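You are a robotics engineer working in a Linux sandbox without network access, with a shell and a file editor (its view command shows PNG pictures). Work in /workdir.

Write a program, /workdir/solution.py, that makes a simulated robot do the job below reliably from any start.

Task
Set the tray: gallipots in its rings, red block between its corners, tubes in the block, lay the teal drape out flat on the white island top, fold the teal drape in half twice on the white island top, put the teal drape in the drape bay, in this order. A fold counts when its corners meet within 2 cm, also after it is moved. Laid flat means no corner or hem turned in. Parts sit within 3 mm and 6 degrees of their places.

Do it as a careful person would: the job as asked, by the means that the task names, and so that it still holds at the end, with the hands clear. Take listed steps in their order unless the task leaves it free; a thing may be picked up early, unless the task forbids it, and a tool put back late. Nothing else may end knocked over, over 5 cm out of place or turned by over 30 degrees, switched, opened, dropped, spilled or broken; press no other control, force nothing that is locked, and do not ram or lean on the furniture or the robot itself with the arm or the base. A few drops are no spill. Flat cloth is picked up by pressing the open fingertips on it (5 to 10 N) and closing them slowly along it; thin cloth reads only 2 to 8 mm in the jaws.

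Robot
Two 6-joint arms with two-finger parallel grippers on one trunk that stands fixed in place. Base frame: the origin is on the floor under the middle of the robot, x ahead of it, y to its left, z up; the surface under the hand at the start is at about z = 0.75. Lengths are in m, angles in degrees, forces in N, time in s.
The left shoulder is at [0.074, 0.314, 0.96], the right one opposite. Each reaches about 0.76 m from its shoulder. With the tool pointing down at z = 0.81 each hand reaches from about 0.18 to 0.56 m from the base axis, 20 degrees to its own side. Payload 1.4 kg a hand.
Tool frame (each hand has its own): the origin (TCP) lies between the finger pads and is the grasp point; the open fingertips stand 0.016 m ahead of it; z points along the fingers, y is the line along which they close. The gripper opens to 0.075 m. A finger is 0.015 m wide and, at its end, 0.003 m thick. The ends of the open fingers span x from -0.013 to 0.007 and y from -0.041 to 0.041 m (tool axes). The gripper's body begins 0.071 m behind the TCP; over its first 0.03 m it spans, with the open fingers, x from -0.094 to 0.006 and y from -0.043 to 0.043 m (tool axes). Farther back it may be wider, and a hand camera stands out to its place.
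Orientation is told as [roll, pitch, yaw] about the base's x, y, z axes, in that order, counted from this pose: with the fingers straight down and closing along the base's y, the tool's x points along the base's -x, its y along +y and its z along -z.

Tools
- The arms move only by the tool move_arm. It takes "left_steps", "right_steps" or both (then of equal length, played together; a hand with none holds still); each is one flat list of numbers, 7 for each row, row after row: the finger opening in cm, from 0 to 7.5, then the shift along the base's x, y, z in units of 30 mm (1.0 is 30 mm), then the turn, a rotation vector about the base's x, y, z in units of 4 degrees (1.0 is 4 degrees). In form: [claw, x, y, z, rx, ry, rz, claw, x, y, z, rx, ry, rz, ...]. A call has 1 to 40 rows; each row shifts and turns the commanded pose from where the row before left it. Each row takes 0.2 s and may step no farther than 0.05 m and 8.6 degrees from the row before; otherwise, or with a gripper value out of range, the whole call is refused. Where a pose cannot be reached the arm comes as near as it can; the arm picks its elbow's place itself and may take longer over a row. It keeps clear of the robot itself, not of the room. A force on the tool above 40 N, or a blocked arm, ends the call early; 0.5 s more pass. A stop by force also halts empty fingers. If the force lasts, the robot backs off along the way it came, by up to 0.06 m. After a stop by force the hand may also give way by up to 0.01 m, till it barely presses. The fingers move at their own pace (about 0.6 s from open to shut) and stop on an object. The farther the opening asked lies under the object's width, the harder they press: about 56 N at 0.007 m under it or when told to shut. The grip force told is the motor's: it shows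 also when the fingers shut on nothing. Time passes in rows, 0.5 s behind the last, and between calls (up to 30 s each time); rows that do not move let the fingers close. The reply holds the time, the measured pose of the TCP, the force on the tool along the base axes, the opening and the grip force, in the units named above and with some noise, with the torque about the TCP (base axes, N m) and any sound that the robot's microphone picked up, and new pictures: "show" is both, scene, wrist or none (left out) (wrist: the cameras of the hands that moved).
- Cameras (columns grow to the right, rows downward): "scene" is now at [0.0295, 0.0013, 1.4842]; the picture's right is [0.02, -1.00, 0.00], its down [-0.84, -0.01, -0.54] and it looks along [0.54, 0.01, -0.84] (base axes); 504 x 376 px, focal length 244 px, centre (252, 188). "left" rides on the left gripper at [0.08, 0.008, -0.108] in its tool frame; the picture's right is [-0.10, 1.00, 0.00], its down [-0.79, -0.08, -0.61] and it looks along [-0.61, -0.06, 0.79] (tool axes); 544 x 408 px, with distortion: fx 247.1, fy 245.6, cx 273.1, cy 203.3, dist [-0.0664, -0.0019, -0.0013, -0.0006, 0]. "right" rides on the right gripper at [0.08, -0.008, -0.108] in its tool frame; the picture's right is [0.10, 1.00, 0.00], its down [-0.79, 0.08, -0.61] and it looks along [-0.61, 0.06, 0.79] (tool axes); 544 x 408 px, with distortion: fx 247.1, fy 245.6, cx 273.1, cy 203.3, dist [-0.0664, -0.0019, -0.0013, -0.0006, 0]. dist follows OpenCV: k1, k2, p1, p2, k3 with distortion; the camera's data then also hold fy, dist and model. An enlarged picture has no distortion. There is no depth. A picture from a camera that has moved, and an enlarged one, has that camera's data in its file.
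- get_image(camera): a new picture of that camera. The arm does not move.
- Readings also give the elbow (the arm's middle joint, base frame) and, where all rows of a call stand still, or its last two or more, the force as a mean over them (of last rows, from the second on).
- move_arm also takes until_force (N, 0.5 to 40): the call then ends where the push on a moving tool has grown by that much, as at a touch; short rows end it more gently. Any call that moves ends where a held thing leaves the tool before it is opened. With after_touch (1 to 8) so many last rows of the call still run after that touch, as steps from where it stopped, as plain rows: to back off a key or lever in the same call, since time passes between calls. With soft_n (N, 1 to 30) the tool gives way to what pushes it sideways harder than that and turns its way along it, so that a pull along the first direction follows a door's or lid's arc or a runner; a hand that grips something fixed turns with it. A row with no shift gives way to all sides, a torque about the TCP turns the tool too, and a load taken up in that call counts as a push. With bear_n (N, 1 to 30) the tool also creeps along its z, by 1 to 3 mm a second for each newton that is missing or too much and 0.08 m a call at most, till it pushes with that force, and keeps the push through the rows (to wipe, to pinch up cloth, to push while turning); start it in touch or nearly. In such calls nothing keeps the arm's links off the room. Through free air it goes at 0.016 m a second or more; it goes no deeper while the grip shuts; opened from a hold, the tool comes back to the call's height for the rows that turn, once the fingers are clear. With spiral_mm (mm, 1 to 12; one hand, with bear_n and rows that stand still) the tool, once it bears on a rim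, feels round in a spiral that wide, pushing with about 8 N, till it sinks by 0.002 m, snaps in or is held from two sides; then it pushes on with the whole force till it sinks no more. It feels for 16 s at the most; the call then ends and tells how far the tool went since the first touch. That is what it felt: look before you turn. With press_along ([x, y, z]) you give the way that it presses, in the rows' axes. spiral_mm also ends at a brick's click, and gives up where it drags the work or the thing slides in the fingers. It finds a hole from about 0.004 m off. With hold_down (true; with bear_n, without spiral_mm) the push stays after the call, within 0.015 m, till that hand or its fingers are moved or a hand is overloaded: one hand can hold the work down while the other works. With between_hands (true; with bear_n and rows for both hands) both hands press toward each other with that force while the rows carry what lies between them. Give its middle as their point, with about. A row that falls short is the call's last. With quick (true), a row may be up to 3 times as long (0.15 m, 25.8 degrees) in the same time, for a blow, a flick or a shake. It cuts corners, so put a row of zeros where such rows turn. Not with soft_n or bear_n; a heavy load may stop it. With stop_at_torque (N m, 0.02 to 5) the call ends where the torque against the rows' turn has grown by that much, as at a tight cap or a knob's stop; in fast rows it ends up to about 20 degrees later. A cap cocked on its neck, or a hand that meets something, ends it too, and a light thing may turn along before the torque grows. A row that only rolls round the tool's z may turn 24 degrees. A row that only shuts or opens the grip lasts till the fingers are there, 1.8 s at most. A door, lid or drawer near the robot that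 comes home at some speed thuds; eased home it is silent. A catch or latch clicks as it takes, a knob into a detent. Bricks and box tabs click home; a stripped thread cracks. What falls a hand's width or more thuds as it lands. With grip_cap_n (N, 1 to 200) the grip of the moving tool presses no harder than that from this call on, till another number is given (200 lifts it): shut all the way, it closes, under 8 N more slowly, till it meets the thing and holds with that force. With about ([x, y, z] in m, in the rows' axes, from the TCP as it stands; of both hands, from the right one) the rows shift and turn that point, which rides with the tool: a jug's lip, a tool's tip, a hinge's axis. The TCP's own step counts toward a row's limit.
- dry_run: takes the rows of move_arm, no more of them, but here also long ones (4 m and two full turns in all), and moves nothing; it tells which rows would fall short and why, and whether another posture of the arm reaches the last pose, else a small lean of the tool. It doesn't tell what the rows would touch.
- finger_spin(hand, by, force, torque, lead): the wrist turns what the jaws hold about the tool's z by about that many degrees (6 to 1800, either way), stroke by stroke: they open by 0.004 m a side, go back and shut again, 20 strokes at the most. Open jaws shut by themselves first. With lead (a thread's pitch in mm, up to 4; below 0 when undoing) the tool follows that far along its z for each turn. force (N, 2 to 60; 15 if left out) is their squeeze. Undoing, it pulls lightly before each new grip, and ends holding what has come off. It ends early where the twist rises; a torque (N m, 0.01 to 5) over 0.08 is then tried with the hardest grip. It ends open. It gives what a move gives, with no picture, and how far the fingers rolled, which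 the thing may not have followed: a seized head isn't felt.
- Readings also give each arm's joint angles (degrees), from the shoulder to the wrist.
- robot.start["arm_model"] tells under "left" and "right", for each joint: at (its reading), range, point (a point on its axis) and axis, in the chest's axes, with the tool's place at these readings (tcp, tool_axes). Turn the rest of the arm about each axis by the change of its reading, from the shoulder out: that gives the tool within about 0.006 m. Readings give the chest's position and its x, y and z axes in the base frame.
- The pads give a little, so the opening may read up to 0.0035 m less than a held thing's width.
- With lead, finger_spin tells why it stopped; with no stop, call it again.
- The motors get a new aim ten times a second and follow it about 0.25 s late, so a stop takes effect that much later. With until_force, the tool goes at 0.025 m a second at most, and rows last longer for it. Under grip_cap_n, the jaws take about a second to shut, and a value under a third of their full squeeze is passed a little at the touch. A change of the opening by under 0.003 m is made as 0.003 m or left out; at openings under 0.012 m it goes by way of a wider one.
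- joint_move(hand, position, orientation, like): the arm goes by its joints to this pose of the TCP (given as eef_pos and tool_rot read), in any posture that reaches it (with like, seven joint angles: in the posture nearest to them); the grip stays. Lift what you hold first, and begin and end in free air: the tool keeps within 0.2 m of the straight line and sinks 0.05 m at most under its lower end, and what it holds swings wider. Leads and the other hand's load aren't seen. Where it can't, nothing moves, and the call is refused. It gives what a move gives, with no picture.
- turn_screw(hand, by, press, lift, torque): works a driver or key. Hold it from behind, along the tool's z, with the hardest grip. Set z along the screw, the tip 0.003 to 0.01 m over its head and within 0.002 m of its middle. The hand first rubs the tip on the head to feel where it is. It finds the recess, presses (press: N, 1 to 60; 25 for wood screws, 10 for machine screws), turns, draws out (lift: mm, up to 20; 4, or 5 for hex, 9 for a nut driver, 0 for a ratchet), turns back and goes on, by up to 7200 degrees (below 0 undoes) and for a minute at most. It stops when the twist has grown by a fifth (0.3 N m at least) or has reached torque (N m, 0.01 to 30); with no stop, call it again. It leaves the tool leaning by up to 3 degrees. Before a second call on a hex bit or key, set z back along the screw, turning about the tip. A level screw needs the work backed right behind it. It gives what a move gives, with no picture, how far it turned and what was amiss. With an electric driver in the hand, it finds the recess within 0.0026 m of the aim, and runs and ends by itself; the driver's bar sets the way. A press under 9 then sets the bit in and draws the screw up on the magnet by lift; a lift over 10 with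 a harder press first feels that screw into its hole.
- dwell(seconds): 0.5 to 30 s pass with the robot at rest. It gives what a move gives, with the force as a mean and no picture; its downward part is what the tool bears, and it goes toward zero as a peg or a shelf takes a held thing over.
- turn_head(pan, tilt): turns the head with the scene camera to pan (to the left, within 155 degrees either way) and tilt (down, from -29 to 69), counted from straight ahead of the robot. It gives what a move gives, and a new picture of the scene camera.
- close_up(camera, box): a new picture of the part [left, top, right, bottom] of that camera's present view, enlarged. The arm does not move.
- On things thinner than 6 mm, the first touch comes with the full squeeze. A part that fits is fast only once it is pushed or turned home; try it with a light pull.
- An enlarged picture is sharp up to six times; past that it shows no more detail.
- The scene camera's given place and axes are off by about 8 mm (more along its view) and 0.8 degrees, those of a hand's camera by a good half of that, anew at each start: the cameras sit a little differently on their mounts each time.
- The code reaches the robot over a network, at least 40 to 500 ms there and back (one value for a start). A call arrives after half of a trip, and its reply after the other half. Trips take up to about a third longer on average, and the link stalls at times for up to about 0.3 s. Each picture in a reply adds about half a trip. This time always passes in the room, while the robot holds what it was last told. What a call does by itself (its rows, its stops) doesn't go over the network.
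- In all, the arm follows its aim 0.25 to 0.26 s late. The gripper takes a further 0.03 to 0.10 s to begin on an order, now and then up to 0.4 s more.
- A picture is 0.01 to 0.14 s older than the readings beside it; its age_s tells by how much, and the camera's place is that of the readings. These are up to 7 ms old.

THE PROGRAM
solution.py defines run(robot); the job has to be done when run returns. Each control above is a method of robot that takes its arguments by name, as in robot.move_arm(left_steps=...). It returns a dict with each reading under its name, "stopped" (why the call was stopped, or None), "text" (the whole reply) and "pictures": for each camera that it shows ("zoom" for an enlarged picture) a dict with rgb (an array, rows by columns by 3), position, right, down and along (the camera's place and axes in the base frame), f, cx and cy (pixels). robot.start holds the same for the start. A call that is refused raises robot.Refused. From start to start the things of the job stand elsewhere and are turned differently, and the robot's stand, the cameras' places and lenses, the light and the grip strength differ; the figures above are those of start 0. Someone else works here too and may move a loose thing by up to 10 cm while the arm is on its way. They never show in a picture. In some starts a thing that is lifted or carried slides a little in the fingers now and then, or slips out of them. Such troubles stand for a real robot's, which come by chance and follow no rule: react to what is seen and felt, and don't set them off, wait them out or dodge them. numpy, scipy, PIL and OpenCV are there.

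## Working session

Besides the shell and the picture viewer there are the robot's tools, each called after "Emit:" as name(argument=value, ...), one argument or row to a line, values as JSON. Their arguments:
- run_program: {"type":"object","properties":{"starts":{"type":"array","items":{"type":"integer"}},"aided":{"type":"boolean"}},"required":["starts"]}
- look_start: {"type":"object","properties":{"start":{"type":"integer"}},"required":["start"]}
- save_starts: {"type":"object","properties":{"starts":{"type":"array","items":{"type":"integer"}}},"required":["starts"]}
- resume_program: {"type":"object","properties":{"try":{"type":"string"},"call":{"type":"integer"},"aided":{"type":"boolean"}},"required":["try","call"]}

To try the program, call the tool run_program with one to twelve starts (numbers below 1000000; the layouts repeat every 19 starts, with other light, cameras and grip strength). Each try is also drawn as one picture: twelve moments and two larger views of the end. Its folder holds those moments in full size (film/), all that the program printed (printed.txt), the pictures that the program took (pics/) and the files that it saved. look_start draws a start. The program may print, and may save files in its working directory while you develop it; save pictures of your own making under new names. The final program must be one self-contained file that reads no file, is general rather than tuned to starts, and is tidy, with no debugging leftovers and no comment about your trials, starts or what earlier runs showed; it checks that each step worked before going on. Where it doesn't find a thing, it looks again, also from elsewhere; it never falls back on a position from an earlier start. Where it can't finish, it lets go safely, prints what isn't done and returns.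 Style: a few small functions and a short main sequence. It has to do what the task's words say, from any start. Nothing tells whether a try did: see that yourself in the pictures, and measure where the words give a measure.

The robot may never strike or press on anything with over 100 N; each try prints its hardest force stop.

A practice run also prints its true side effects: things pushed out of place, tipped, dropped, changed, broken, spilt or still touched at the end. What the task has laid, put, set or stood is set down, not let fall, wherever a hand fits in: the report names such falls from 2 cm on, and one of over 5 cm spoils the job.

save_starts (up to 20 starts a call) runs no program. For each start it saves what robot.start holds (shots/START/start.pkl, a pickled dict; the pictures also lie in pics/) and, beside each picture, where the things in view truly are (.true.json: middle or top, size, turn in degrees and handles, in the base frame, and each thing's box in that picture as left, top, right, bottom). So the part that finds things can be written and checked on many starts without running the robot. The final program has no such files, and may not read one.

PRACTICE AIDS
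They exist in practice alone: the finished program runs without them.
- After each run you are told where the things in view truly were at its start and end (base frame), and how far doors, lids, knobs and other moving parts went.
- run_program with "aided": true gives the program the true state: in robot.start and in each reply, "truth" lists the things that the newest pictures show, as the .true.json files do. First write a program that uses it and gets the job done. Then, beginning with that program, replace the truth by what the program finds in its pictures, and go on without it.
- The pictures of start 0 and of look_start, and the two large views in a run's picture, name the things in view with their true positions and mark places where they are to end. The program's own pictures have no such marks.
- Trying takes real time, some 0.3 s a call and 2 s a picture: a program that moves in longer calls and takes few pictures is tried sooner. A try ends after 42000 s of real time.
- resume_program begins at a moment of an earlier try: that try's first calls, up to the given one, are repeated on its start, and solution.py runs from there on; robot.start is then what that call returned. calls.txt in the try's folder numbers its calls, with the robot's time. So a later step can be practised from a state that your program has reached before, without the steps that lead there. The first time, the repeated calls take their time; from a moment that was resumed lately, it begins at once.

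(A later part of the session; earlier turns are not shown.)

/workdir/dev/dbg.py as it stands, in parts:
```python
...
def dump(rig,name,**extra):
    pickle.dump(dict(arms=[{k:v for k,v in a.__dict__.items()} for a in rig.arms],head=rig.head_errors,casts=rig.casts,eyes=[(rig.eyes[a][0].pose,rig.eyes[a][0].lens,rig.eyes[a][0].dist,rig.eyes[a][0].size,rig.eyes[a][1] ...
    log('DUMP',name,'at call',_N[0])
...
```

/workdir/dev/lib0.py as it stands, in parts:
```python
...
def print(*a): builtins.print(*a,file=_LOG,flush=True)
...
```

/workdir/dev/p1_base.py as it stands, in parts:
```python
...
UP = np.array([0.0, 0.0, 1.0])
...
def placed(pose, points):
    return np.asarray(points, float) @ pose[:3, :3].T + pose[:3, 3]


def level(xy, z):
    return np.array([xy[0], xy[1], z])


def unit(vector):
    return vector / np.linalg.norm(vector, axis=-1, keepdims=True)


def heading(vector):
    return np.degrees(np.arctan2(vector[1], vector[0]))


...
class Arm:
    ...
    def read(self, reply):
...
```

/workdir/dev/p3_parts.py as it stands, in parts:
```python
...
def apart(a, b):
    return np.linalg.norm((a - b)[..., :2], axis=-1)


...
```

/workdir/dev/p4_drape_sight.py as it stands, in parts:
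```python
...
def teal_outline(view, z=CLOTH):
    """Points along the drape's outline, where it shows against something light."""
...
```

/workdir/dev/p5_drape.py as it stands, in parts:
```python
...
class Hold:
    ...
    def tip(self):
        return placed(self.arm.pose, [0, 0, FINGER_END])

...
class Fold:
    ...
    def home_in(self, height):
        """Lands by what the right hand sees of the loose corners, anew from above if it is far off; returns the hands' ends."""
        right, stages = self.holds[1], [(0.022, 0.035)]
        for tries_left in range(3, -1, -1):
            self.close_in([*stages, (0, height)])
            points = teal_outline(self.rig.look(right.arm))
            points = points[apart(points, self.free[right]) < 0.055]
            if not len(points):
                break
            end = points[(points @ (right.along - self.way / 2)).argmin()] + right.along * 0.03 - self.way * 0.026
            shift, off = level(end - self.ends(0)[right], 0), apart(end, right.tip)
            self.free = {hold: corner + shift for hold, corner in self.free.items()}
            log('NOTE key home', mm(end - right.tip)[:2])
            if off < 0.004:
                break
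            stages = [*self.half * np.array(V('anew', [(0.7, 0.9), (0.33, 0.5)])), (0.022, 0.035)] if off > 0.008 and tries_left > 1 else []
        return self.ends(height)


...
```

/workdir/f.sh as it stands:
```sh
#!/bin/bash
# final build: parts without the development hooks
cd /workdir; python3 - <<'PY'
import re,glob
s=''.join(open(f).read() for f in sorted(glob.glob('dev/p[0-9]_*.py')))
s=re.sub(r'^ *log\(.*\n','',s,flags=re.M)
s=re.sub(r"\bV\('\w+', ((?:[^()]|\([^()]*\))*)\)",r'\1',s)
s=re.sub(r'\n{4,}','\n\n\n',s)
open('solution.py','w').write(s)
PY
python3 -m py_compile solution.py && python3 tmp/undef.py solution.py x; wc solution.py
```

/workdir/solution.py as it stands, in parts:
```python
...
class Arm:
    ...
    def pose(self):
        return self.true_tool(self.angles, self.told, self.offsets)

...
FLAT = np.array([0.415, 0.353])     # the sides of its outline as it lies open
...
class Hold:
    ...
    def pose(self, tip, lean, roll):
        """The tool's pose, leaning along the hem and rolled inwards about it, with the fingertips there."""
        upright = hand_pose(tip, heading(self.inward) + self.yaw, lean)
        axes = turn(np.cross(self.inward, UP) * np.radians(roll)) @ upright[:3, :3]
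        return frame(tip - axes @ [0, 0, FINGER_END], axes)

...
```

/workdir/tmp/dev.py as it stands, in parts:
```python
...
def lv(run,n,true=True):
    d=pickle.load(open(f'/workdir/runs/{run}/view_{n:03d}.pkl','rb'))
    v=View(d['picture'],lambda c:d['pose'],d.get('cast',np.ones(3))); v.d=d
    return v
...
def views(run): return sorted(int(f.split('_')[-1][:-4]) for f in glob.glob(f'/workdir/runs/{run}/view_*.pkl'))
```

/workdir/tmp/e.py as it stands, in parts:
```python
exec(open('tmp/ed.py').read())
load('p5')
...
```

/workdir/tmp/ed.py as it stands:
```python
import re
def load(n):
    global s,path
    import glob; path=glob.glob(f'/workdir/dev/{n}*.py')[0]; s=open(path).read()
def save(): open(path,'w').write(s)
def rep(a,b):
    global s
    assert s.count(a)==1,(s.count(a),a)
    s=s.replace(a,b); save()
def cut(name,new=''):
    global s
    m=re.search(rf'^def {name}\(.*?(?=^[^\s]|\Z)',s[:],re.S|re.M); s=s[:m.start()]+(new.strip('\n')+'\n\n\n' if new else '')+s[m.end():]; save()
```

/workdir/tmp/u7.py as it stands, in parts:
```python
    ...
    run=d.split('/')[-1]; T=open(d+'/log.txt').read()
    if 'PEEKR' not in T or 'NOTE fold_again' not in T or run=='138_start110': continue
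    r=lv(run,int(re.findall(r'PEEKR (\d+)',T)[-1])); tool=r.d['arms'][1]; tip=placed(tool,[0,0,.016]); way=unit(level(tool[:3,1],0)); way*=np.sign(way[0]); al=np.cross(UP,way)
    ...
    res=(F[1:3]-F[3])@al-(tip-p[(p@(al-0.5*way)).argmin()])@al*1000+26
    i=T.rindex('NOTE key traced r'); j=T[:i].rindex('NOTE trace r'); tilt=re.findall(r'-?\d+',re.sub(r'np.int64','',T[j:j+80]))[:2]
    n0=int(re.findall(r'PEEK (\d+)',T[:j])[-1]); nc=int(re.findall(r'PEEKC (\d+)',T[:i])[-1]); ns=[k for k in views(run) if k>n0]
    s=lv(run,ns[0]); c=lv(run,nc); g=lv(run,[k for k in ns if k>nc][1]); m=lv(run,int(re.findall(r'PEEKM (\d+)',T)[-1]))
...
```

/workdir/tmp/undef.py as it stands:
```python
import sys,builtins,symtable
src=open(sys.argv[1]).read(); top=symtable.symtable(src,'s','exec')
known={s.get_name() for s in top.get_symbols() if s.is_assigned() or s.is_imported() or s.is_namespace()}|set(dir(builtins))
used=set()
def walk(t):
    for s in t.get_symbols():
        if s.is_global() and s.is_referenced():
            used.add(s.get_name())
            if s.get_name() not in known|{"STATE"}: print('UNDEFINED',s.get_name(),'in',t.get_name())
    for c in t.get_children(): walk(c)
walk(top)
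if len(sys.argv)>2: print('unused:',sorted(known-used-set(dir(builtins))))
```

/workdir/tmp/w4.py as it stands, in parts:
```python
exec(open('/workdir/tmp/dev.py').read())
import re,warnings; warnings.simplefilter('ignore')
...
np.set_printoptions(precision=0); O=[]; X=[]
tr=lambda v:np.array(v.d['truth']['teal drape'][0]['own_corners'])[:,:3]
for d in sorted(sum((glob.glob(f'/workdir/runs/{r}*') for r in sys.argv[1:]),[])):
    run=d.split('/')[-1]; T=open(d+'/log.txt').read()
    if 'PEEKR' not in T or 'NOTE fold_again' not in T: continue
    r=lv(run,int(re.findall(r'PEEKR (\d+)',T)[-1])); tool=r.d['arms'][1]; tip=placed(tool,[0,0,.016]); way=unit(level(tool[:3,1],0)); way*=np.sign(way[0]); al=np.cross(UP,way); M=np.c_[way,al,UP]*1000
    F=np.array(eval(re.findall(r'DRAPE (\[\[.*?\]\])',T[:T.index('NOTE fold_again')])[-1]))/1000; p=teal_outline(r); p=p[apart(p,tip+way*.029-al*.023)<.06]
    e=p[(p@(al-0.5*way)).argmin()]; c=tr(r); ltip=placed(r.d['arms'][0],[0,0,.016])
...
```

```bash
cd /workdir && cat > tmp/w5.py <<'E'
exec(open('/workdir/tmp/dev.py').read())
import re,warnings; warnings.simplefilter('ignore')
def log(*a): pass
np.set_printoptions(precision=0); X=[]; N=[]
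tr=lambda v:np.array(v.d['truth']['teal drape'][0]['own_corners'])[:,:3]
for d in sorted(sum((glob.glob(f'/workdir/runs/{r}*') for r in sys.argv[1:]),[])):
    run=d.split('/')[-1]; T=open(d+'/log.txt').read()
    if 'PEEKR' not in T or 'NOTE fold_again' not in T or 'DRAPE' not in T or run=='138_start110': continue
    r=lv(run,int(re.findall(r'PEEKR (\d+)',T)[-1])); tool=r.d['arms'][1]; tip=placed(tool,[0,0,.016]); way=unit(level(tool[:3,1],0)); way*=np.sign(way[0]); al=np.cross(UP,way); M=np.c_[way,al,UP]*1000
    F=np.array(eval(re.findall(r'DRAPE (\[\[.*?\]\])',T[:T.index('NOTE fold_again')])[-1]))/1000; p=teal_outline(r); p=p[apart(p,tip+way*.029-al*.023)<.06]
    e=p[(p@(al-0.5*way)).argmin()]; c=tr(r); ltip=placed(r.d['arms'][0],[0,0,.016])
    i=T.rindex('NOTE key traced r'); j=T[:i].rindex('NOTE trace r'); nc=int(re.findall(r'PEEKC (\d+)',T[:i])[-1]); g=lv(run,[k for k in views(run) if k>nc][1]); gt=g.d['arms'][1]; gw=unit(level(gt[:3,1],0)); gw*=np.sign(gw[0]); ga=np.cross(UP,gw)
    res=((F[1:3].mean(0)-F[[0,3]].mean(0))-(tip-e))@M
    x=dict(resx=res[0],resy=res[1],lean=np.degrees(np.arcsin(tool[:3,2]@al)),roll=np.degrees(np.arcsin(abs(tool[2,1]))),tlean=np.degrees(np.arcsin(gt[:3,2]@ga)),troll=np.degrees(np.arcsin(abs(gt[2,1]))),x=tip[0]*1000,y=tip[1]*1000,way=heading(way),span=apart(ltip,tip)*1000,skew=(ltip-tip)@way*1000,w=r.d['width']*1e4,slack=int(run[:3])>=141,eD=((e-c[3])@M)[1],BCtip=((c[1:3].mean(0)-tip)@M)[1],rel=((F[1:3]-c[1:3]).mean(0)@M)[1],offx=(tip-e)@way*1000,offy=(tip-e)@al*1000)
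    X.append(list(x.values())); N.append(run)
pickle.dump((N,list(x),np.array(X,float)),open('/workdir/tmp/w5.pkl','wb'))
X=np.array(X,float); np.set_printoptions(precision=2); print(len(X))
for k,a,b,m,s in zip(x,np.corrcoef(X.T)[0],np.corrcoef(X.T)[1],X.mean(0),X.std(0)): print(f'{k:6} {m:7.1f} {s:6.1f}  {a:5.2f} {b:5.2f}')
for sl in (0,1):
    for L in (18,24,30,36,42,48):
        k=(X[:,12]==sl)&(abs(X[:,2]-L)<3)
        if k.any(): print(sl,L,X[k,1].mean().round(1),np.sort(X[k,1]).round().astype(int).tolist(),'| x',X[k,0].mean().round(1))
E
python3 tmp/w5.py 13 14 15
```

```text
65
resx      30.2    3.7   1.00  0.52
resy     -28.0    6.7   0.52  1.00
lean      31.4    5.5  -0.34 -0.38
roll      23.1    3.6  -0.10 -0.07
tlean     23.9    3.6   0.06  0.16
troll     54.6    0.5  -0.14 -0.37
x        430.5   16.4   0.04  0.13
y       -272.5   22.1  -0.05  0.13
way       -3.0    2.1   0.10  0.17
span     140.4    8.5   0.00  0.20
skew     -14.7   11.8   0.05 -0.22
w         25.0    1.0  -0.02 -0.23
slack      0.4    0.5   0.03 -0.19
eD       -12.4    6.2   0.13  0.27
BCtip    -17.0    7.7   0.23  0.52
rel       -0.1    3.7   0.24  0.25
offx     -28.6    3.3  -0.23  0.02
offy      23.8    6.5   0.13 -0.29
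0 24 -26.5 [-39, -29, -28, -27, -27, -26, -26, -24, -24, -21, -20] | x 30.9
0 30 -25.9 [-31, -30, -30, -29, -29, -28, -28, -27, -26, -22, -21, -20, -16] | x 29.5
0 36 -27.2 [-41, -33, -33, -32, -31, -28, -26, -25, -19, -17, -16] | x 29.6
0 42 -38.5 [-38] | x 33.8
1 24 -24.1 [-28, -27, -26, -26, -20, -19] | x 32.6
1 30 -28.9 [-41, -37, -32, -28, -26, -26, -25, -16] | x 32.4
1 36 -29.1 [-46, -33, -32, -31, -30, -29, -29, -27, -25, -24, -16] | x 30.0
1 42 -38.6 [-41, -39, -38, -37] | x 23.8
```

```bash
cd /workdir && python3 - <<'E'
exec(open('tmp/ed.py').read()); load('p5')
rep("""            end = points[(points @ (right.along - self.way / 2)).argmin()] + right.along * 0.03 - self.way * 0.026
""","""            corner, lean = points[(points @ (right.along - self.way / 2)).argmin()], right.arm.pose[:3, 2] @ right.along
            end = corner + right.along * (0.0105 + 0.035 * lean) - self.way * (0.036 - 0.018 * lean)
""")
E
./f.sh && sed -n 1,520p solution.py
```

```text
unused: ['run']
 1895 11660 93147 solution.py
"""Sets the transfer tray, then spreads the teal drape, folds it twice and lays it in its bay."""
import cv2
import numpy as np
from scipy.optimize import least_squares
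from scipy.spatial.transform import Rotation

TOP = 0.75                     # height of the island top
FLOOR = TOP + 0.004            # height of the tray's floor
UP = np.array([0.0, 0.0, 1.0])
FINGERS_DOWN = np.diag([-1.0, 1.0, -1.0])
OPEN = 0.075


class Failed(Exception):
    """A step did not work, and trying again has not helped."""


class Slipped(Failed):
    """A thing has left its place or the fingers; the step can begin again."""


# ---------------------------------------------------------------- geometry

def turn(vector):
    return cv2.Rodrigues(np.asarray(vector, float))[0]


def turn_between(a, b):
    return Rotation.from_matrix(b[:3, :3] @ a[:3, :3].T).as_rotvec()


def frame(origin, axes=np.eye(3)):
    pose = np.eye(4)
    pose[:3, :3], pose[:3, 3] = axes, origin
    return pose


def shifted(pose, shift, spin=(0, 0, 0)):
    """The pose moved, and turned about its own origin, in base axes."""
    return frame(pose[:3, 3] + shift, turn(spin) @ pose[:3, :3])


def gap(a, b):
    return np.r_[b[:3, 3] - a[:3, 3], turn_between(a, b)]


def placed(pose, points):
    return np.asarray(points, float) @ pose[:3, :3].T + pose[:3, 3]


def level(xy, z):
    return np.array([xy[0], xy[1], z])


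def unit(vector):
    return vector / np.linalg.norm(vector, axis=-1, keepdims=True)


def heading(vector):
    return np.degrees(np.arctan2(vector[1], vector[0]))


def toward(yaw):
    return np.array([np.cos(np.radians(yaw)), np.sin(np.radians(yaw)), 0.0])


def wrapped(angle, period=360):
    return (angle + period / 2) % period - period / 2


def hand_pose(point, yaw, lean=0.0):
    """Tool pose with a level closing line, the fingers leaning towards yaw."""
    return frame(point, turn(UP * np.radians(yaw)) @ turn([0, -np.radians(lean), 0]) @ FINGERS_DOWN)


class View:
    """A picture with its camera: `told` is the camera's pose as read, `pose` the corrected one."""

    def __init__(self, picture, correct, cast):
        axes = np.stack([picture["right"], picture["down"], picture["along"]], axis=1)
        self.told = frame(picture["position"], Rotation.from_matrix(axes).as_matrix())
        self.correct = correct
        self.refresh()
        self.lens = np.array([[picture["f"], 0, picture["cx"] - 0.5],
                              [0, picture.get("fy", picture["f"]), picture["cy"] - 0.5], [0, 0, 1]])
        self.dist = np.array(picture.get("dist", np.zeros(5)), float)
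        self.rgb = (picture["rgb"] / cast).astype(np.float32)
        self.size = np.array(self.rgb.shape[1::-1])

    def refresh(self):
        self.pose = self.correct(self.told)

    @property
    def origin(self):
        return self.pose[:3, 3]

    def project(self, points):
        local = placed(np.linalg.inv(self.pose), points)
        flat = local[..., :2] / np.maximum(local[..., 2:], 1e-3)
        x, y = np.moveaxis(np.clip(flat, -1.6, 1.6), -1, 0)
        k1, k2, p1, p2, k3 = self.dist
        r2 = x * x + y * y
        k = 1 + r2 * (k1 + r2 * (k2 + r2 * k3))
        bent = [x * k + 2 * p1 * x * y + p2 * (r2 + 2 * x * x), y * k + 2 * p2 * x * y + p1 * (r2 + 2 * y * y)]
        return np.stack(bent, axis=-1) * self.lens.diagonal()[:2] + self.lens[:2, 2]

    def local_rays(self, pixels):
        pixels = np.asarray(pixels, float).reshape(-1, 1, 2)
        if not len(pixels):
            return np.zeros((0, 3))
        flat = cv2.undistortPointsIter(pixels, self.lens, self.dist, None, None, (3, 20, 1e-6))[:, 0]
        return np.c_[flat, np.ones(len(flat))]

    def rays(self, pixels):
        return self.local_rays(pixels) @ self.pose[:3, :3].T

    def on_level(self, pixels, z):
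        return meet_level(self.origin, self.rays(pixels), z)

    def shows(self, pixels, margin=3):
        return np.all((pixels > margin) & (pixels < self.size - 1 - margin), axis=-1)

    def sample(self, image, points):
        return sample(image, self.project(points))


def meet_level(origin, rays, z):
    return origin + rays * ((z - origin[2]) / np.minimum(rays[:, 2], -1e-6))[:, None]


def sample(image, pixels):
    """Image values at fractional pixels, which come as rows by columns by 2."""
    pixels = pixels.astype(np.float32)
    return cv2.remap(image, pixels[..., 0], pixels[..., 1], cv2.INTER_LINEAR, borderMode=cv2.BORDER_REPLICATE)


def colour_cast(rgb):
    """A camera's colour cast, judged from the lighter ones of the pixels that are nearly grey."""
    some = rgb[::4, ::4].reshape(-1, 3).astype(float)
    some = some[(some.max(1) < 250) & (some.min(1) > 0.55 * some.max(1)) & (some.min(1) > 50)]
    if len(some) < 200:
        return np.ones(3)
    some = some[some[:, 0] >= np.median(some[:, 0])]
    return np.median(some / some.mean(1, keepdims=True), axis=0)


# ---------------------------------------------------------------- arms

JOINTS = [0, 1, 3, 4, 5, 6]                                    # the third reading is no joint
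FRICTION = np.radians([0.2, 0.55, 0.45, 0.45, 0.4, 0.35])      # how far a moving joint trails its aim
STIFFNESS = np.array([80.0, 80, 80, 20, 10, 10])               # N m / rad
SAG = 0.00015                                                  # m / N by which the arm bends unread
ELBOW_BENT = np.radians(27)
STAND = np.array([0.176, 0.44, 0.858])                         # the arms keep out of this box round the robot
HAND_BALLS = np.array([[0.08, 0, -0.108, 0.026], [0.03, 0, -0.14, 0.015],          # camera and its rod
                       [-0.044, 0.018, -0.112, 0.046], [-0.044, -0.018, -0.112, 0.046],
                       [-0.01, 0.042, -0.09, 0.018], [-0.01, -0.042, -0.09, 0.018], [-0.03, 0, -0.06, 0.035],
                       [-0.08, 0.03, -0.066, 0.018], [-0.08, 0, -0.066, 0.018], [-0.08, -0.03, -0.066, 0.018]])
LINK_RADII = (0.06, 0.045, 0.04, 0.04)
NO_BALLS = np.zeros((0, 4))


class Arm:
    """Kinematics of one arm, with the errors of its joint readings and of its camera's mount."""

    def __init__(self, side, start):
        model, chest = start["arm_model"][side], np.array(start["chest position"])
        self.side = side
        self.zero = np.radians(model["at"])[JOINTS]
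        self.limits = np.radians(model["range"])[JOINTS] + np.radians([4, -4])
        self.limits[2, 0] = ELBOW_BENT
        self.points = np.array(model["point"])[JOINTS] + chest
        self.axes = unit(np.array(model["axis"])[JOINTS])
        self.tool = frame(model["tcp"] + chest, Rotation.from_matrix(np.transpose(model["tool_axes"])).as_matrix())
        self.offsets, self.mount = np.zeros(6), np.zeros(6)
        self.lead = np.array([-FRICTION, FRICTION])   # aim minus angle, turning down and up
        self.way = np.zeros(6)
        self.obstacles = NO_BALLS
        self.read(start)
        self.aim, self.opening = self.angles, OPEN

    def read(self, reply):
        axes = Rotation.from_euler("xyz", reply[self.side + "_tool_rot"], degrees=True).as_matrix()
        told = frame(reply[self.side + "_eef_pos"], axes @ FINGERS_DOWN)
        self.angles = np.radians(reply[self.side + "_joint angles"])[JOINTS]
        pose, jacobian = self.forward(self.angles)
        weight = np.array([1, 1, 1, 0.1, 0.1, 0.1])
        self.angles = self.angles + damped_solve(jacobian * weight[:, None], gap(pose, told) * weight, 0.05)
        self.told = told
        self.width = reply[self.side + "_width"]
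        self.force = np.array(reply[self.side + "_contact_force"])

    def chain(self, angles):
        """The joints' points and axes, and the tool's pose, at these joint angles."""
        chain, points, axes = np.eye(4), [], []
        for point, axis, angle in zip(self.points, self.axes, angles - self.zero):
            points.append(placed(chain, point))
            axes.append(chain[:3, :3] @ axis)
            spin = turn(axis * angle)
            chain = chain @ frame(point - spin @ point, spin)
        return np.array(points), np.array(axes), chain @ self.tool

    def forward(self, angles):
        """Tool pose and Jacobian at these joint angles."""
        points, axes, pose = self.chain(angles)
        return pose, np.vstack([np.cross(axes, pose[:3, 3] - points).T, axes.T])

    def hull(self, angles):
        """Balls, as x, y, z and radius, that cover the hand and then the arm."""
        points, _, pose = self.chain(angles)
        links = [np.c_[np.linspace(a, b, 7), np.full(7, radius)]
                 for a, b, radius in zip(points[1:], points[2:], LINK_RADII)]
        return np.vstack([np.c_[placed(pose, HAND_BALLS[:, :3]), HAND_BALLS[:, 3]], *links])

    def solve(self, pose, angles=None):
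        """Joint readings that put the tool at this true pose, and whether they reach it."""
        if angles is None:
            swing = np.radians(self.bearing(pose[:3, 3])) * self.axes[0, 2]
            angles = np.r_[swing, np.radians([25, 95, 50, 90, 0])]
        weight, miss = np.array([1, 1, 1, 0.2, 0.2, 0.2]), 0
        for _ in range(30):
            now, jacobian = self.forward(angles + self.offsets)
            error = gap(now, pose) * weight
            if np.linalg.norm(error) < 5e-5 or abs(miss - np.linalg.norm(error)) < 0.01 * miss:
                break
            miss = np.linalg.norm(error)
            step = damped_solve(jacobian * weight[:, None], error, 0.01)
            angles = np.clip(angles + step * min(1, 0.4 / np.abs(step).max()), *self.limits.T)
        return angles, np.linalg.norm(error) < 1e-3

    def strain(self, pose, other=NO_BALLS, force=0):
        """How awkward a pose is: infinite where it is out of reach or the hand has no room."""
        angles, found = self.solve(pose)
        if not found or np.any(np.abs(angles[:, None] - self.limits) < 0.05) or self.room(angles, force) < 0:
            return np.inf
        crowding = max(0, 0.045 - ball_gap(self.hull(angles + self.offsets), other))
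        return max(0, 50 - np.degrees(angles[2])) + 3000 * crowding

    def reaches(self, *poses):
        return all(self.strain(pose) < np.inf for pose in poses)

    def room(self, angles, force=0):
        """The hand's distance from the robot's stand, from the island and from what stands on it."""
        aim = angles + self.yielding(angles, -UP * force) if force else angles
        told, true = self.hull(aim)[:len(HAND_BALLS)], self.hull(angles + self.offsets)
        stand = (np.abs(told[:, :3]) - told[:, 3:] - STAND).max(1).min()
        return min(stand, (true[:, 2] - true[:, 3]).min() - TOP - 0.006, ball_gap(true, self.obstacles))

    def yielding(self, angles, push):
        """How far the joints' aims have to lie beyond their angles for the tool to push so."""
        return self.forward(angles)[1][:3].T @ push / STIFFNESS

    def bearing(self, point):
        return heading(point - self.points[0])

    def true_tool(self, angles, told, offsets):
        return self.forward(angles + offsets)[0] @ np.linalg.inv(self.forward(angles)[0]) @ told

    @property
    def pose(self):
        return self.true_tool(self.angles, self.told, self.offsets)

    @property
    def point(self):
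        return self.pose[:3, 3]

    def correct_by(self, shift):
        """Takes it that the tool truly lies shifted by so much from where it was thought to be."""
        self.offsets = self.offsets + damped_solve(self.forward(self.angles)[1], np.r_[shift, 0, 0, 0], 0.02)

    def camera_correction(self):
        """A function from the camera's told pose to its true one, for the present posture."""
        angles, told = self.angles, self.told

        def correct(camera, errors=None):
            errors = np.r_[self.offsets, self.mount] if errors is None else errors
            on_tool = shifted(np.linalg.inv(told) @ camera, errors[6:9], errors[9:])
            return self.true_tool(angles, told, errors[:6]) @ on_tool
        return correct

    def aims(self, poses, push):
        """Joint aims that follow the poses, leading friction and pushing with the given force."""
        angles, aims = self.angles, []
        for pose in poses:
            before, angles = angles, self.solve(pose, angles)[0]
            if np.linalg.norm(self.forward(angles + self.offsets)[0][:3, 3] - pose[:3, 3]) > 0.01:
                raise Failed(f"a place is out of the {self.side} arm's reach")
            self.way = np.clip(self.way + (angles - before) / np.radians(0.06), -1, 1)
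            lead = (self.lead[0] * (1 - self.way) + self.lead[1] * (1 + self.way)) / 2
            aims.append(angles + lead + self.yielding(angles, push))
        self.goal = angles
        return aims

    def learn_lead(self):
        self.aim = self.angles + np.clip(self.aim - self.angles, -0.035, 0.035)
        short = np.clip(self.goal - self.angles, -0.01, 0.01) * 0.6
        self.lead += np.outer([1, 0], short * (self.way < -0.5)) + np.outer([0, 1], short * (self.way > 0.5))
        self.lead = np.clip(self.lead, np.array([-3 * FRICTION, -FRICTION]), np.array([FRICTION, 3 * FRICTION]))

    def row(self, aim, opening):
        step = gap(self.forward(self.aim)[0], self.forward(aim)[0])
        self.aim = aim
        return [opening * 100, *(step[:3] / 0.03), *(np.degrees(step[3:]) / 4)]


def ball_gap(some, others):
    gaps = np.linalg.norm(some[:, None, :3] - others[:, :3], axis=2) - some[:, 3:] - others[:, 3]
    return gaps.min(initial=1.0)


def damped_solve(matrix, wanted, damping):
    return matrix.T @ np.linalg.solve(matrix @ matrix.T + damping ** 2 * np.eye(len(wanted)), wanted)


def steps_needed(a, b, shift, degrees):
    step = gap(a, b)
    return max(1, int(np.ceil(max(np.linalg.norm(step[:3]) / shift, np.degrees(np.linalg.norm(step[3:])) / degrees))))


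class Rig:
    """The robot: moves its arms along true poses and takes pictures with corrected cameras."""

    def __init__(self, robot):
        self.robot = robot
        self.left, self.right = self.arms = [Arm(side, robot.start) for side in ("left", "right")]
        self.head_errors = np.zeros(6)
        self.casts = {camera: colour_cast(picture["rgb"]) for camera, picture in robot.start["pictures"].items()}
        self.scene = self.view(robot.start["pictures"]["scene"])
        self.eyes = {arm: (self.view(robot.start["pictures"][arm.side], arm), arm.pose) for arm in self.arms}

    def other(self, arm):
        return self.right if arm is self.left else self.left

    def hull_beside(self, arm):
        other = self.other(arm)
        return other.hull(other.angles + other.offsets)

    def view(self, picture, arm=None):
        if arm:
            return View(picture, arm.camera_correction(), self.casts[arm.side])
        return View(picture, self.correct_head, self.casts["scene"])

    def correct_head(self, camera, errors=None):
        errors = self.head_errors if errors is None else errors
        return camera @ frame(errors[:3], turn(errors[3:]))

    def call(self, tool, **arguments):
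        reply = getattr(self.robot, tool)(**arguments)
        for arm in self.arms:
            if arm.side + "_eef_pos" in reply:
                arm.read(reply)
        return reply

    def look(self, arm=None):
        """A whole picture from this arm's camera, or from the head's."""
        camera = arm.side if arm else "scene"
        view = self.view(self.call("get_image", camera=camera)["pictures"][camera], arm)
        if not arm:
            self.scene = view
        return view

    def zoom(self, points, arm=None):
        """A picture from this arm's camera, or from the head's, enlarged to hold these points."""
        whole = self.scene
        if arm:
            whole, hand = self.eyes[arm]
            points = placed(hand @ np.linalg.inv(arm.pose), points)
        pixels, size = whole.project(points), whole.size
        half = size / 2 * np.clip((np.ptp(pixels, axis=0) / size).max(), 1 / 6, 1)
        middle = np.clip((pixels.min(0) + pixels.max(0)) / 2, half, size - half)
        box = [int(round(edge)) for edge in (*(middle - half), *(middle + half))]
        return self.view(self.call("close_up", camera=arm.side if arm else "scene", box=box)["pictures"]["zoom"], arm)

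    def play(self, aims, openings=None, **options):
        """Sends the arms through joint aims; returns why they were stopped, or None."""
        if self.clearance(aims) < 0.008:
            raise Failed("the arms would get in each other's way")
        rows, longest = {arm: [] for arm in aims}, (0.14, 24) if options.get("quick") else (0.047, 8)
        for index in range(len(next(iter(aims.values())))):
            ends = {arm: (arm.aim, aims[arm][index]) for arm in aims}
            parts = max(steps_needed(arm.forward(a)[0], arm.forward(b)[0], *longest) for arm, (a, b) in ends.items())
            for arm, (a, b) in ends.items():
                opening = openings[arm][index] if openings else arm.opening
                rows[arm] += [arm.row(a + (b - a) * (part + 1) / parts, opening) for part in range(parts)]
                arm.opening = opening
        for first in range(0, len(next(iter(rows.values()))), 40):
            steps = {arm.side + "_steps": np.ravel(rows[arm][first:first + 40]).tolist() for arm in aims}
            reply = self.call("move_arm", **steps, **options)
            halted = [arm for arm in aims if reply["stopped"] or f"{arm.side} hand out of reach" in reply["text"]]
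            for arm in halted:
                arm.aim, arm.way = arm.angles, np.zeros(6)
            if halted:
                return reply["stopped"] or "out of reach"
        return None

    def clearance(self, aims):
        """How near the arms come to each other on their way through these joint aims."""
        count = len(next(iter(aims.values())))
        hulls = [[arm.hull(angles + arm.offsets) for angles in aims.get(arm, [arm.angles] * count)] for arm in self.arms]
        return min(map(ball_gap, *hulls))

    def move(self, paths, speed=0.18, push=(0, 0, 0), learn=True, **options):
        """Takes each arm in straight lines through its poses, all in step."""
        last, poses = {arm: arm.pose for arm in paths}, {arm: [] for arm in paths}
        for index in range(len(next(iter(paths.values())))):
            count = max(steps_needed(last[arm], paths[arm][index], speed * 0.2, 7.5) for arm in paths)
            for arm in paths:
                step = gap(last[arm], paths[arm][index])
                poses[arm] += [shifted(last[arm], step[:3] * part, step[3:] * part)
                               for part in np.arange(1, count + 1) / count]
                last[arm] = paths[arm][index]
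        stopped = self.play({arm: arm.aims(poses[arm], np.array(push)) for arm in paths}, **options)
        if learn and not stopped and not np.any(push):
            for arm in paths:
                arm.learn_lead()
        return stopped

    def travel(self, goals, **options):
        """Swings each arm through the free air to its pose, round its own base and evenly in height."""
        if not all(arm.solve(pose)[1] for arm, pose in goals.items()):
            raise Failed("a place is out of reach")
        ends = {arm: (arm.angles, arm.solve(pose)[0]) for arm, pose in goals.items()}
        count = max(max(steps_needed(arm.pose, goals[arm], 0.033, 5.5), int(np.abs(b - a).max() / 0.11))
                    for arm, (a, b) in ends.items())
        paths = {arm: [arm.forward(angles + arm.offsets)[0] for angles in np.linspace(a, b, count + 1)[1:]]
                 for arm, (a, b) in ends.items()}
        for arm, path in paths.items():
            for pose, z in zip(path, np.linspace(arm.point[2], path[-1][2, 3], count + 1)[1:]):
                pose[2, 3] = z
        return self.move(paths, speed=0.23, **options)

    def settle(self, poses, within=0.001, tries=4):
        """Repeats a move until friction leaves the tools no farther off than that."""
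        for _ in range(tries):
            off = {arm: [pose] for arm, pose in poses.items() if np.linalg.norm(pose[:3, 3] - arm.point) > within}
            if not off or self.move(off):
                break

    def press(self, arm, pose, force):
        """Presses on a surface that is expected at this pose; returns how much lower it was felt."""
        self.move({arm: [shifted(pose, UP * 0.012)]}, speed=0.1)
        stages = [(0.009, 0), (0.006, 0), (0.003, 0), (0, 0), (0, 1 / 3), (0, 2 / 3), (0, 1)]
        self.play({arm: [arm.aims([shifted(pose, UP * z)], -UP * force * part)[0] for z, part in stages]})
        lower = pose[2, 3] - arm.point[2] - force * SAG
        arm.correct_by(UP * lower)
        return lower

    def feel_top(self, arm, pose, force):
        """Presses till the surface is felt where it is expected."""
        for _ in range(3):
            if abs(self.press(arm, pose, force)) < 0.004:
                return

    def grip(self, arms, opening, steps=1, **options):
        openings = {arm: np.linspace(arm.opening, opening, steps + 1)[1:] for arm in arms}
        return self.play({arm: [arm.aim] * steps for arm in arms}, openings, **options)


# ---------------------------------------------------------------- outlines and shapes

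def colours(view, blur=0.7):
    return cv2.split(cv2.GaussianBlur(view.rgb, (0, 0), blur))


def grown(mask, pixels):
    return cv2.dilate(mask.astype(np.uint8), np.ones((3, 3)), iterations=int(pixels)) > 0


def blobs(mask, least=10):
    """The connected parts of a mask, largest first."""
    count, labels, stats, _ = cv2.connectedComponentsWithStats(mask.astype(np.uint8))
    areas = stats[1:, cv2.CC_STAT_AREA]
    return [labels == index + 1 for index in np.argsort(-areas)[:40] if areas[index] >= least]


def pixels_of(mask):
    return np.argwhere(mask)[:, ::-1]


def outline(view, mask, shade):
    """Pixels round a mask, each moved to where the shade rises most steeply outwards."""
    contours = cv2.findContours(mask.astype(np.uint8), cv2.RETR_LIST, cv2.CHAIN_APPROX_NONE)[0]
    pixels = np.vstack([contour[:, 0] for contour in contours if len(contour) > 10] + [np.zeros((0, 2), int)])
    if not len(pixels):
        return pixels
    pixels = pixels[::1 + len(pixels) // 1500]
    soft = cv2.GaussianBlur(mask.astype(np.float32), (0, 0), 1.2)
    slope = np.stack([cv2.Sobel(soft, -1, 1, 0), cv2.Sobel(soft, -1, 0, 1)], axis=-1)
    out = -unit(slope[pixels[:, 1], pixels[:, 0]] + 1e-6)
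    steps = np.arange(-2.5, 4.1, 0.25)
    profile = sample(shade, pixels[:, None] + out[:, None] * steps[:, None])
    rise = profile[:, 4:] - profile[:, :-4]
    best, top = rise.argmax(1), rise.max(1)
    weight = np.maximum(rise - 0.6 * top[:, None], 0) * (np.abs(np.arange(rise.shape[1]) - best[:, None]) < 7)
    pixels = pixels + out * (weight @ steps[2:-2] / (weight.sum(1) + 1e-9))[:, None]
    return pixels[(top > 6) & (best > 0) & (best < rise.shape[1] - 1) & view.shows(pixels)]


def box_distance(x, y, half_x, half_y):
    dx, dy = np.abs(x) - half_x, np.abs(y) - half_y
    return np.hypot(np.maximum(dx, 0), np.maximum(dy, 0)) + np.minimum(np.maximum(dx, dy), 0)


def robust_fit(misses, start, sizes, scales):
    """Least squares that heeds outliers less and less."""
    for scale in scales:
        fit = least_squares(misses, start, loss="cauchy", f_scale=scale, x_scale=sizes, max_nfev=30)
        start = fit.x
    return fit


# ---------------------------------------------------------------- the tray's blue marks

# The tray's frame lies on its floor, in the middle of the row of marks, x towards the drape bay.
RINGS = np.array([[0, 0.0894, 0], [0, 0.0194, 0]])
CORNERS = np.array([0, -0.0738, 0])
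MARK_HEIGHT = 0.006
BAY = np.array([0.186, 0, 0])
BAY_HALF = 0.12
TRAY_RIM = np.array([[-0.057, 0.13, 0.016], [-0.057, -0.13, 0.016], [0.313, -0.13, 0.016], [0.313, 0.13, 0.016]])
```

```bash
cd /workdir && sed -n 521,790p solution.py
```

```text
def marks_distance(points):
    """Distance of tray points from the rings and corners, which both widen towards their tops."""
    x, y, z = points.T
    flare = 0.0016 * np.maximum(0, 2 * z / MARK_HEIGHT - 1)
    radius = np.minimum(*[np.hypot(x, y - ring[1]) for ring in RINGS])
    x, y = np.abs(x) - 0.0199, np.abs(y - CORNERS[1]) - 0.0341
    wall, leg = (0.0031 - flare) / 2, 0.00665
    return np.minimum.reduce([np.maximum(radius - 0.0249, 0.0208 + flare - radius),
                              box_distance(x + wall, y + leg, wall, leg), box_distance(x + leg, y + wall, leg, wall)])


def marks_misses(camera, rays):
    """How far rays from a camera, posed in the tray's frame, are from grazing the marks."""
    rays = rays @ camera[:3, :3].T
    return np.min([marks_distance(meet_level(camera[:3, 3], rays, z)) for z in np.linspace(0, MARK_HEIGHT, 5)], axis=0)


def blue_mask(view):
    red, green, blue = colours(view)
    blueness = (blue - red) / (blue + red + 8)
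    sure = (blueness > 0.28) & (blue > green * 1.15) & (blue - red > 20)
    maybe = ((blueness > 0.17) & (blue > green * 1.05)) | (red < 22)
    return cv2.morphologyEx((maybe & grown(sure, max(3, view.lens[0, 0] / 60))).astype(np.uint8),
                            cv2.MORPH_CLOSE, np.ones((3, 3))) > 0


def tray_frame(place):
    return frame(level(place, FLOOR), turn(UP * place[2]))


def grid_of(xs, ys, z):
    return np.stack([*np.meshgrid(xs, ys, indexing="ij"), np.full((len(xs), len(ys)), z)], axis=-1)


def search_tray(view):
    """Where a whole picture shows the marks, as x, y and turn, or None."""
    red, _, blue = colours(view, 0.5)
    grid = grid_of(np.arange(0.1, 0.75, 0.002), np.arange(-0.5, 0.65, 0.002), FLOOR + MARK_HEIGHT / 2)
    blueness = view.sample(np.clip((blue - red) / (blue + red + 30), 0, 0.3), grid)
    blueness[::2, ::2] += 0.01  # a little grain, so that blank parts match nothing
    patch = grid_of(np.arange(-35, 36) * 0.002, np.arange(-70, 71) * 0.002, 0.0)
    best = (0.45, None)
    for yaw in np.radians(np.arange(-30, 31, 3)):
        marks = marks_distance(patch.reshape(-1, 3) @ turn(UP * yaw)).reshape(patch.shape[:2]) < 0.0005
        match = cv2.matchTemplate(blueness, cv2.GaussianBlur(marks.astype(np.float32), (0, 0), 1.3),
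                                  cv2.TM_CCOEFF_NORMED)
        row, column = np.unravel_index(match.argmax(), match.shape)
        if match.max() > best[0]:
            best = (match.max(), np.r_[grid[row + 35, column + 70, :2], yaw])
    return best[1]


def sight_marks(view, tray, doubt=0.06, hidden=None):
    """The camera's pose in the tray's frame and the covariance of that finding, or None."""
    pixels = outline(view, blue_mask(view), view.rgb[..., 0] * 0.8 + view.rgb[..., 1] * 0.2)
    if hidden is not None:
        pixels = pixels[~hidden[tuple(np.round(pixels).astype(int).T[::-1])]]
    guess, rays = np.linalg.inv(tray) @ view.pose, view.local_rays(pixels)
    points = meet_level(guess[:3, 3], rays @ guess[:3, :3].T, 0.003)
    near = marks_distance(points) < doubt + 0.005
    rays, points = rays[near], points[near][::1 + near.sum() // 100]
    if len(rays) < 120:
        return None

    def camera(twist):
        return frame(twist[:3], turn(twist[3:])) @ guess

    def misses(twist, skip, stiffness):
        pose = camera(twist)
        return np.r_[marks_misses(pose, rays[::skip]) * guess[2, 3] / pose[2, 3], twist[2:] * [4, 1, 1, 1] * stiffness]

    def mismatch(twist):
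        return np.clip(marks_distance(points @ turn(twist[3:]).T + twist[:3]), 0, 0.006).sum()
    shifts, starts = np.arange(-doubt, doubt + 1e-6, 0.005), []
    for start in sorted((np.array([x, y, 0, 0, 0, yaw * doubt]) for x in shifts for y in shifts for yaw in (-1.2, 0, 1.2)),
                        key=mismatch):
        if len(starts) < 3 and all(np.linalg.norm((start - other)[:2]) > 0.012 for other in starts):
            starts.append(start)
    sizes = [0.002] * 3 + [0.02] * 3
    rough = min((robust_fit(lambda twist: misses(twist, 4, 0.002 / doubt), start, sizes, [0.006, 0.002])
                 for start in starts), key=lambda fit: fit.cost)
    fit = robust_fit(lambda twist: misses(twist, 1, 0.0003 / doubt), rough.x, sizes, [0.001, 0.0004])
    blur = max(0.0007, 0.8 * np.linalg.norm(guess[:3, 3]) / view.lens[0, 0])
    if np.percentile(np.abs(fit.fun), 70) > blur or np.linalg.norm(fit.x[3:]) > 0.17 + doubt or abs(fit.x[2]) > 0.02 + doubt:
        return None
    return camera(fit.x), np.linalg.inv(fit.jac.T @ fit.jac + 1e-9 * np.eye(6)) * 0.0008 ** 2


def sight_fingertips(view, arm):
    """Rays to the two open fingertips in the camera's axes, or None."""
    shade, tips = cv2.GaussianBlur(view.rgb.max(2), (0, 0), 0.7), []
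    for column, row in view.project(placed(arm.pose, FINGERTIPS)).astype(int):
        part = cv2.resize(shade[row - 35:row + 45, column - 30:column + 30], None, fx=4, fy=4,
                          interpolation=cv2.INTER_CUBIC)
        dark, bright = np.percentile(part[-40:], 15), np.median(part[:60])
        finger = [blob for blob in blobs(part < dark + 0.4 * (bright - dark)) if blob[-1].any()]
        if bright < 2 * dark or not finger:
            return None
        columns, rows = pixels_of(finger[0]).T
        tips.append([column - 30.4 + columns[rows < rows.min() + 8].mean() / 4, row - 35.4 + rows.min() / 4])
    return unit(view.local_rays(tips))


FINGERTIPS = np.array([[0.003, 0.0392, 0.0155], [0.003, -0.0392, 0.0155]])
ARM_DOUBT = np.r_[np.radians([0.6, 0.6, 0.8, 3, 3, 3]), [0.005] * 3, np.radians([0.45] * 3)]
HEAD_DOUBT = np.r_[0.006, 0.006, 0.012, np.radians([0.8] * 3)]
SIGHT_DOUBT = np.r_[[0.001] * 3, np.radians([0.2] * 3)]


def calibrate(rig, place, sightings, fingertips):
    """Finds the tray's place and the errors of arms and cameras that agree with all sightings."""
    owners = {rig.left: slice(3, 15), rig.right: slice(15, 27), None: slice(27, 33)}
    doubts = np.r_[ARM_DOUBT, ARM_DOUBT, HEAD_DOUBT]
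    weights = [np.linalg.cholesky(np.linalg.inv(spread + np.diag(SIGHT_DOUBT ** 2))).T for *_, spread in sightings]

    def misses(values):
        found = [values[3:] / doubts]
        for (arm, view, camera, _), weight in zip(sightings, weights):
            twist = np.linalg.inv(tray_frame(values)) @ view.correct(view.told, values[owners[arm]])
            found.append(weight @ gap(np.eye(4), twist @ np.linalg.inv(camera)))
        for arm, on_tool, rays in fingertips:
            mount = values[owners[arm]][6:]
            expected = placed(np.linalg.inv(shifted(on_tool, mount[:3], mount[3:])), FINGERTIPS)
            found.append(np.ravel(unit(expected) - rays) / 0.003)
        return np.concatenate(found)
    values = least_squares(misses, np.r_[place, np.zeros(30)], loss="soft_l1", f_scale=2, x_scale=0.01).x
    for arm in rig.arms:
        arm.offsets, arm.mount = np.split(values[owners[arm]], 2)
    rig.head_errors = values[owners[None]]
    rig.scene.refresh()
    return tray_frame(values)


def rest_pose(arm):
    side = np.sign(arm.points[0, 1])
    return hand_pose([0.17, side * 0.53, 0.94], side * 50)


def viewing_pose(point, yaw, lean, distance):
    """A hand pose from which the camera sees the point above the fingertips."""
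    pose = hand_pose(point, yaw, lean)
    eye, sight = np.array([0.08, 0, -0.108]), unit(np.array([-0.22, 0, 0.97]))
    return shifted(pose, -pose[:3, :3] @ (eye + sight * distance))


def head_views(rig):
    """Whole pictures from the head, first towards the middle of the work and then round about."""
    for pan, tilt in ((-6, 58), (-30, 55), (20, 55), (0, 45)):
        rig.scene = rig.view(rig.call("turn_head", pan=pan, tilt=tilt)["pictures"]["scene"])
        yield rig.scene


def find_tray(rig):
    """The tray's rough place, and the head's sighting of its marks."""
    for place in map(search_tray, head_views(rig)):
        if place is not None:
            view = rig.zoom(placed(tray_frame(place), [[-0.04, 0.14, 0], [0.04, -0.14, 0]]))
            seen = sight_marks(view, tray_frame(place), 0.015)
            if seen:
                return place, (None, view, *seen)
    raise Failed("the tray's marks were not found")


def get_bearings(rig):
    """Finds the tray, and learns from its marks how the cameras and the hands really stand."""
    rig.travel({arm: rest_pose(arm) for arm in rig.arms})
    place, sighting = find_tray(rig)
    tray, sightings, fingertips = tray_frame(place), [sighting], []
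    for arm in rig.arms:
        wanted, middle = len(sightings) + 4, arm.bearing(tray[:3, 3]) * 0.7
        for yaw, lean, distance in ((-40, 10, 0.24), (0, 0, 0.18), (40, 15, 0.22), (0, 28, 0.2),
                                    (-20, 20, 0.26), (20, 10, 0.26)):
            poses = (viewing_pose(placed(tray, [0, -0.002 * more, 0]), middle + yaw, lean + more, distance)
                     for more in range(0, 36, 4))
            pose = next((pose for pose in poses if arm.reaches(pose)), None)
            if pose is None:
                continue
            rig.travel({arm: pose})
            view = rig.look(arm)
            seen, tips = sight_marks(view, tray), sight_fingertips(view, arm)
            if seen:
                sightings.append((arm, view, *seen))
            if tips is not None:
                fingertips.append((arm, np.linalg.inv(arm.told) @ view.told, tips))
            if len(sightings) == wanted:
                break
        if len(sightings) < wanted - 2:
            raise Failed(f"the {arm.side} hand's camera did not find the tray's marks")
        rig.travel({arm: rest_pose(arm)})
    return calibrate(rig, place, sightings, fingertips)


# ---------------------------------------------------------------- seeing the parts

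def circle(radius, z, count=36):
    angles = np.linspace(0, 2 * np.pi, count, endpoint=False)
    return np.c_[radius * np.cos(angles), radius * np.sin(angles), np.full(count, z)]


def darkness(view):
    return -np.log(np.max(colours(view), axis=0) + 30) / 2


def redness(view):
    red, green, _ = colours(view)
    return (red - green) / (red + green + 20)


def pinkness(view):
    tint = redness(view)
    return 3.5 * cv2.GaussianBlur(np.maximum(tint, 0) * ~grown(tint > 0.33, max(2, round(0.0012 * view.lens[0, 0] / 0.17))), (0, 0), 0.8)


class Part:
    """A kind of part. Its frame is in the middle of its foot; `shape` spans what stands out in `tint`."""

    def __init__(self, name, size, shape, tint, grip_at, sunk, foot=TOP):
        self.name, self.size, self.shape, self.tint = name, np.array(size), np.vstack(shape), tint
        self.grip_at, self.sunk, self.foot = grip_at, sunk, foot

    def balls(self, pose):
        """Balls that cover the part."""
        spare = np.maximum(self.size - self.size[0], 0.008) / 2
        middles = [[0, y, self.size[2] / 2 + z] for y in spare[1] * np.linspace(-1, 1, 3)
                   for z in spare[2] * np.linspace(-1, 1, 4)]
        return np.c_[placed(pose, middles), np.full(len(middles), self.size[0] / 2)]


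GALLIPOT = Part("gallipot", [0.042, 0.042, 0.03], circle(0.0199, 0.03), darkness, 0.027, MARK_HEIGHT)
BLOCK = Part("red block", [0.032, 0.06, 0.028],
             [[x, y, z] for x in (-0.0159, 0.0159) for y in (-0.0298, 0.0298) for z in (0, 0.028)], redness, 0.026, MARK_HEIGHT)
TUBE = Part("tube", [0.018, 0.018, 0.08], [circle(0.0068, 0.019), circle(0.0068, 0.0385)], pinkness, 0.072, 0.023, FLOOR)
HOLE = Part("hole", [0.018, 0.018, 0], circle(0.009, 0), darkness, 0, 0)
HOLES = np.array([[0, -0.016, 0.005], [0, 0.016, 0.005]])


def hull_sides(pixels):
    """The corners of the convex hull of some pixels, with each side's run and outward normal."""
    corners = pixels[cv2.convexHull(pixels.astype(np.float32), returnPoints=False)[:, 0]]
    runs = np.roll(corners, -1, axis=0) - corners
    return corners, runs, unit(runs[:, ::-1] * [1, -1] + 1e-9)


def edges_round(view, tint, pixels, reach, skip, thin):
    """The clearest edges or thin lines, so many pixels in or out from a hull, that lie against something light.

    Sides between two corners that are marked in `skip` are left out.
    """
    corners, runs, normals = hull_sides(pixels)
    skip = np.isin(corners[:, 0], pixels[skip, 0])
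    ends = np.r_[0, np.cumsum(np.linalg.norm(runs, axis=1) * ~(skip & np.roll(skip, -1)))]
    places = np.interp(np.linspace(0, ends[-1], 120, endpoint=False), ends, np.arange(len(ends)))
    side, steps = places.astype(int), np.arange(-reach - 2, reach + 2.1, 0.5)
    lines = (corners[side] + runs[side] * (places % 1)[:, None])[:, None] + normals[side][:, None] * steps[:, None]
    profile = sample(tint, lines)
    if thin:
        profile = cv2.blur(profile, (1, 3)) - 0.9 * cv2.blur(profile, (17, 3))
    fall = profile[:, :-6] - profile[:, 6:]
    best, top = fall.argmax(1), fall.max(1)
    weight = np.maximum(fall - 0.6 * top[:, None], 0) * (np.abs(np.arange(fall.shape[1]) - best[:, None]) < 5)
    edges = np.einsum("ij,ijk->ik", weight, lines[:, 3:-3]) / (weight.sum(1, keepdims=True) + 1e-9)
    beyond = sample(view.rgb[..., 0], (edges + 2 * normals[side])[None])[0]
    return edges[(top > 0.07) & (best % (fall.shape[1] - 1) > 0) & (beyond > 50) & view.shows(edges)]


def fit_part(views, part, pose, doubts, footless=False):
    """The part's pose near a guess that is doubtful by so much along and about its axes; or None."""
    shape, doubts, change = part.shape, np.array(doubts), np.zeros(6)
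```

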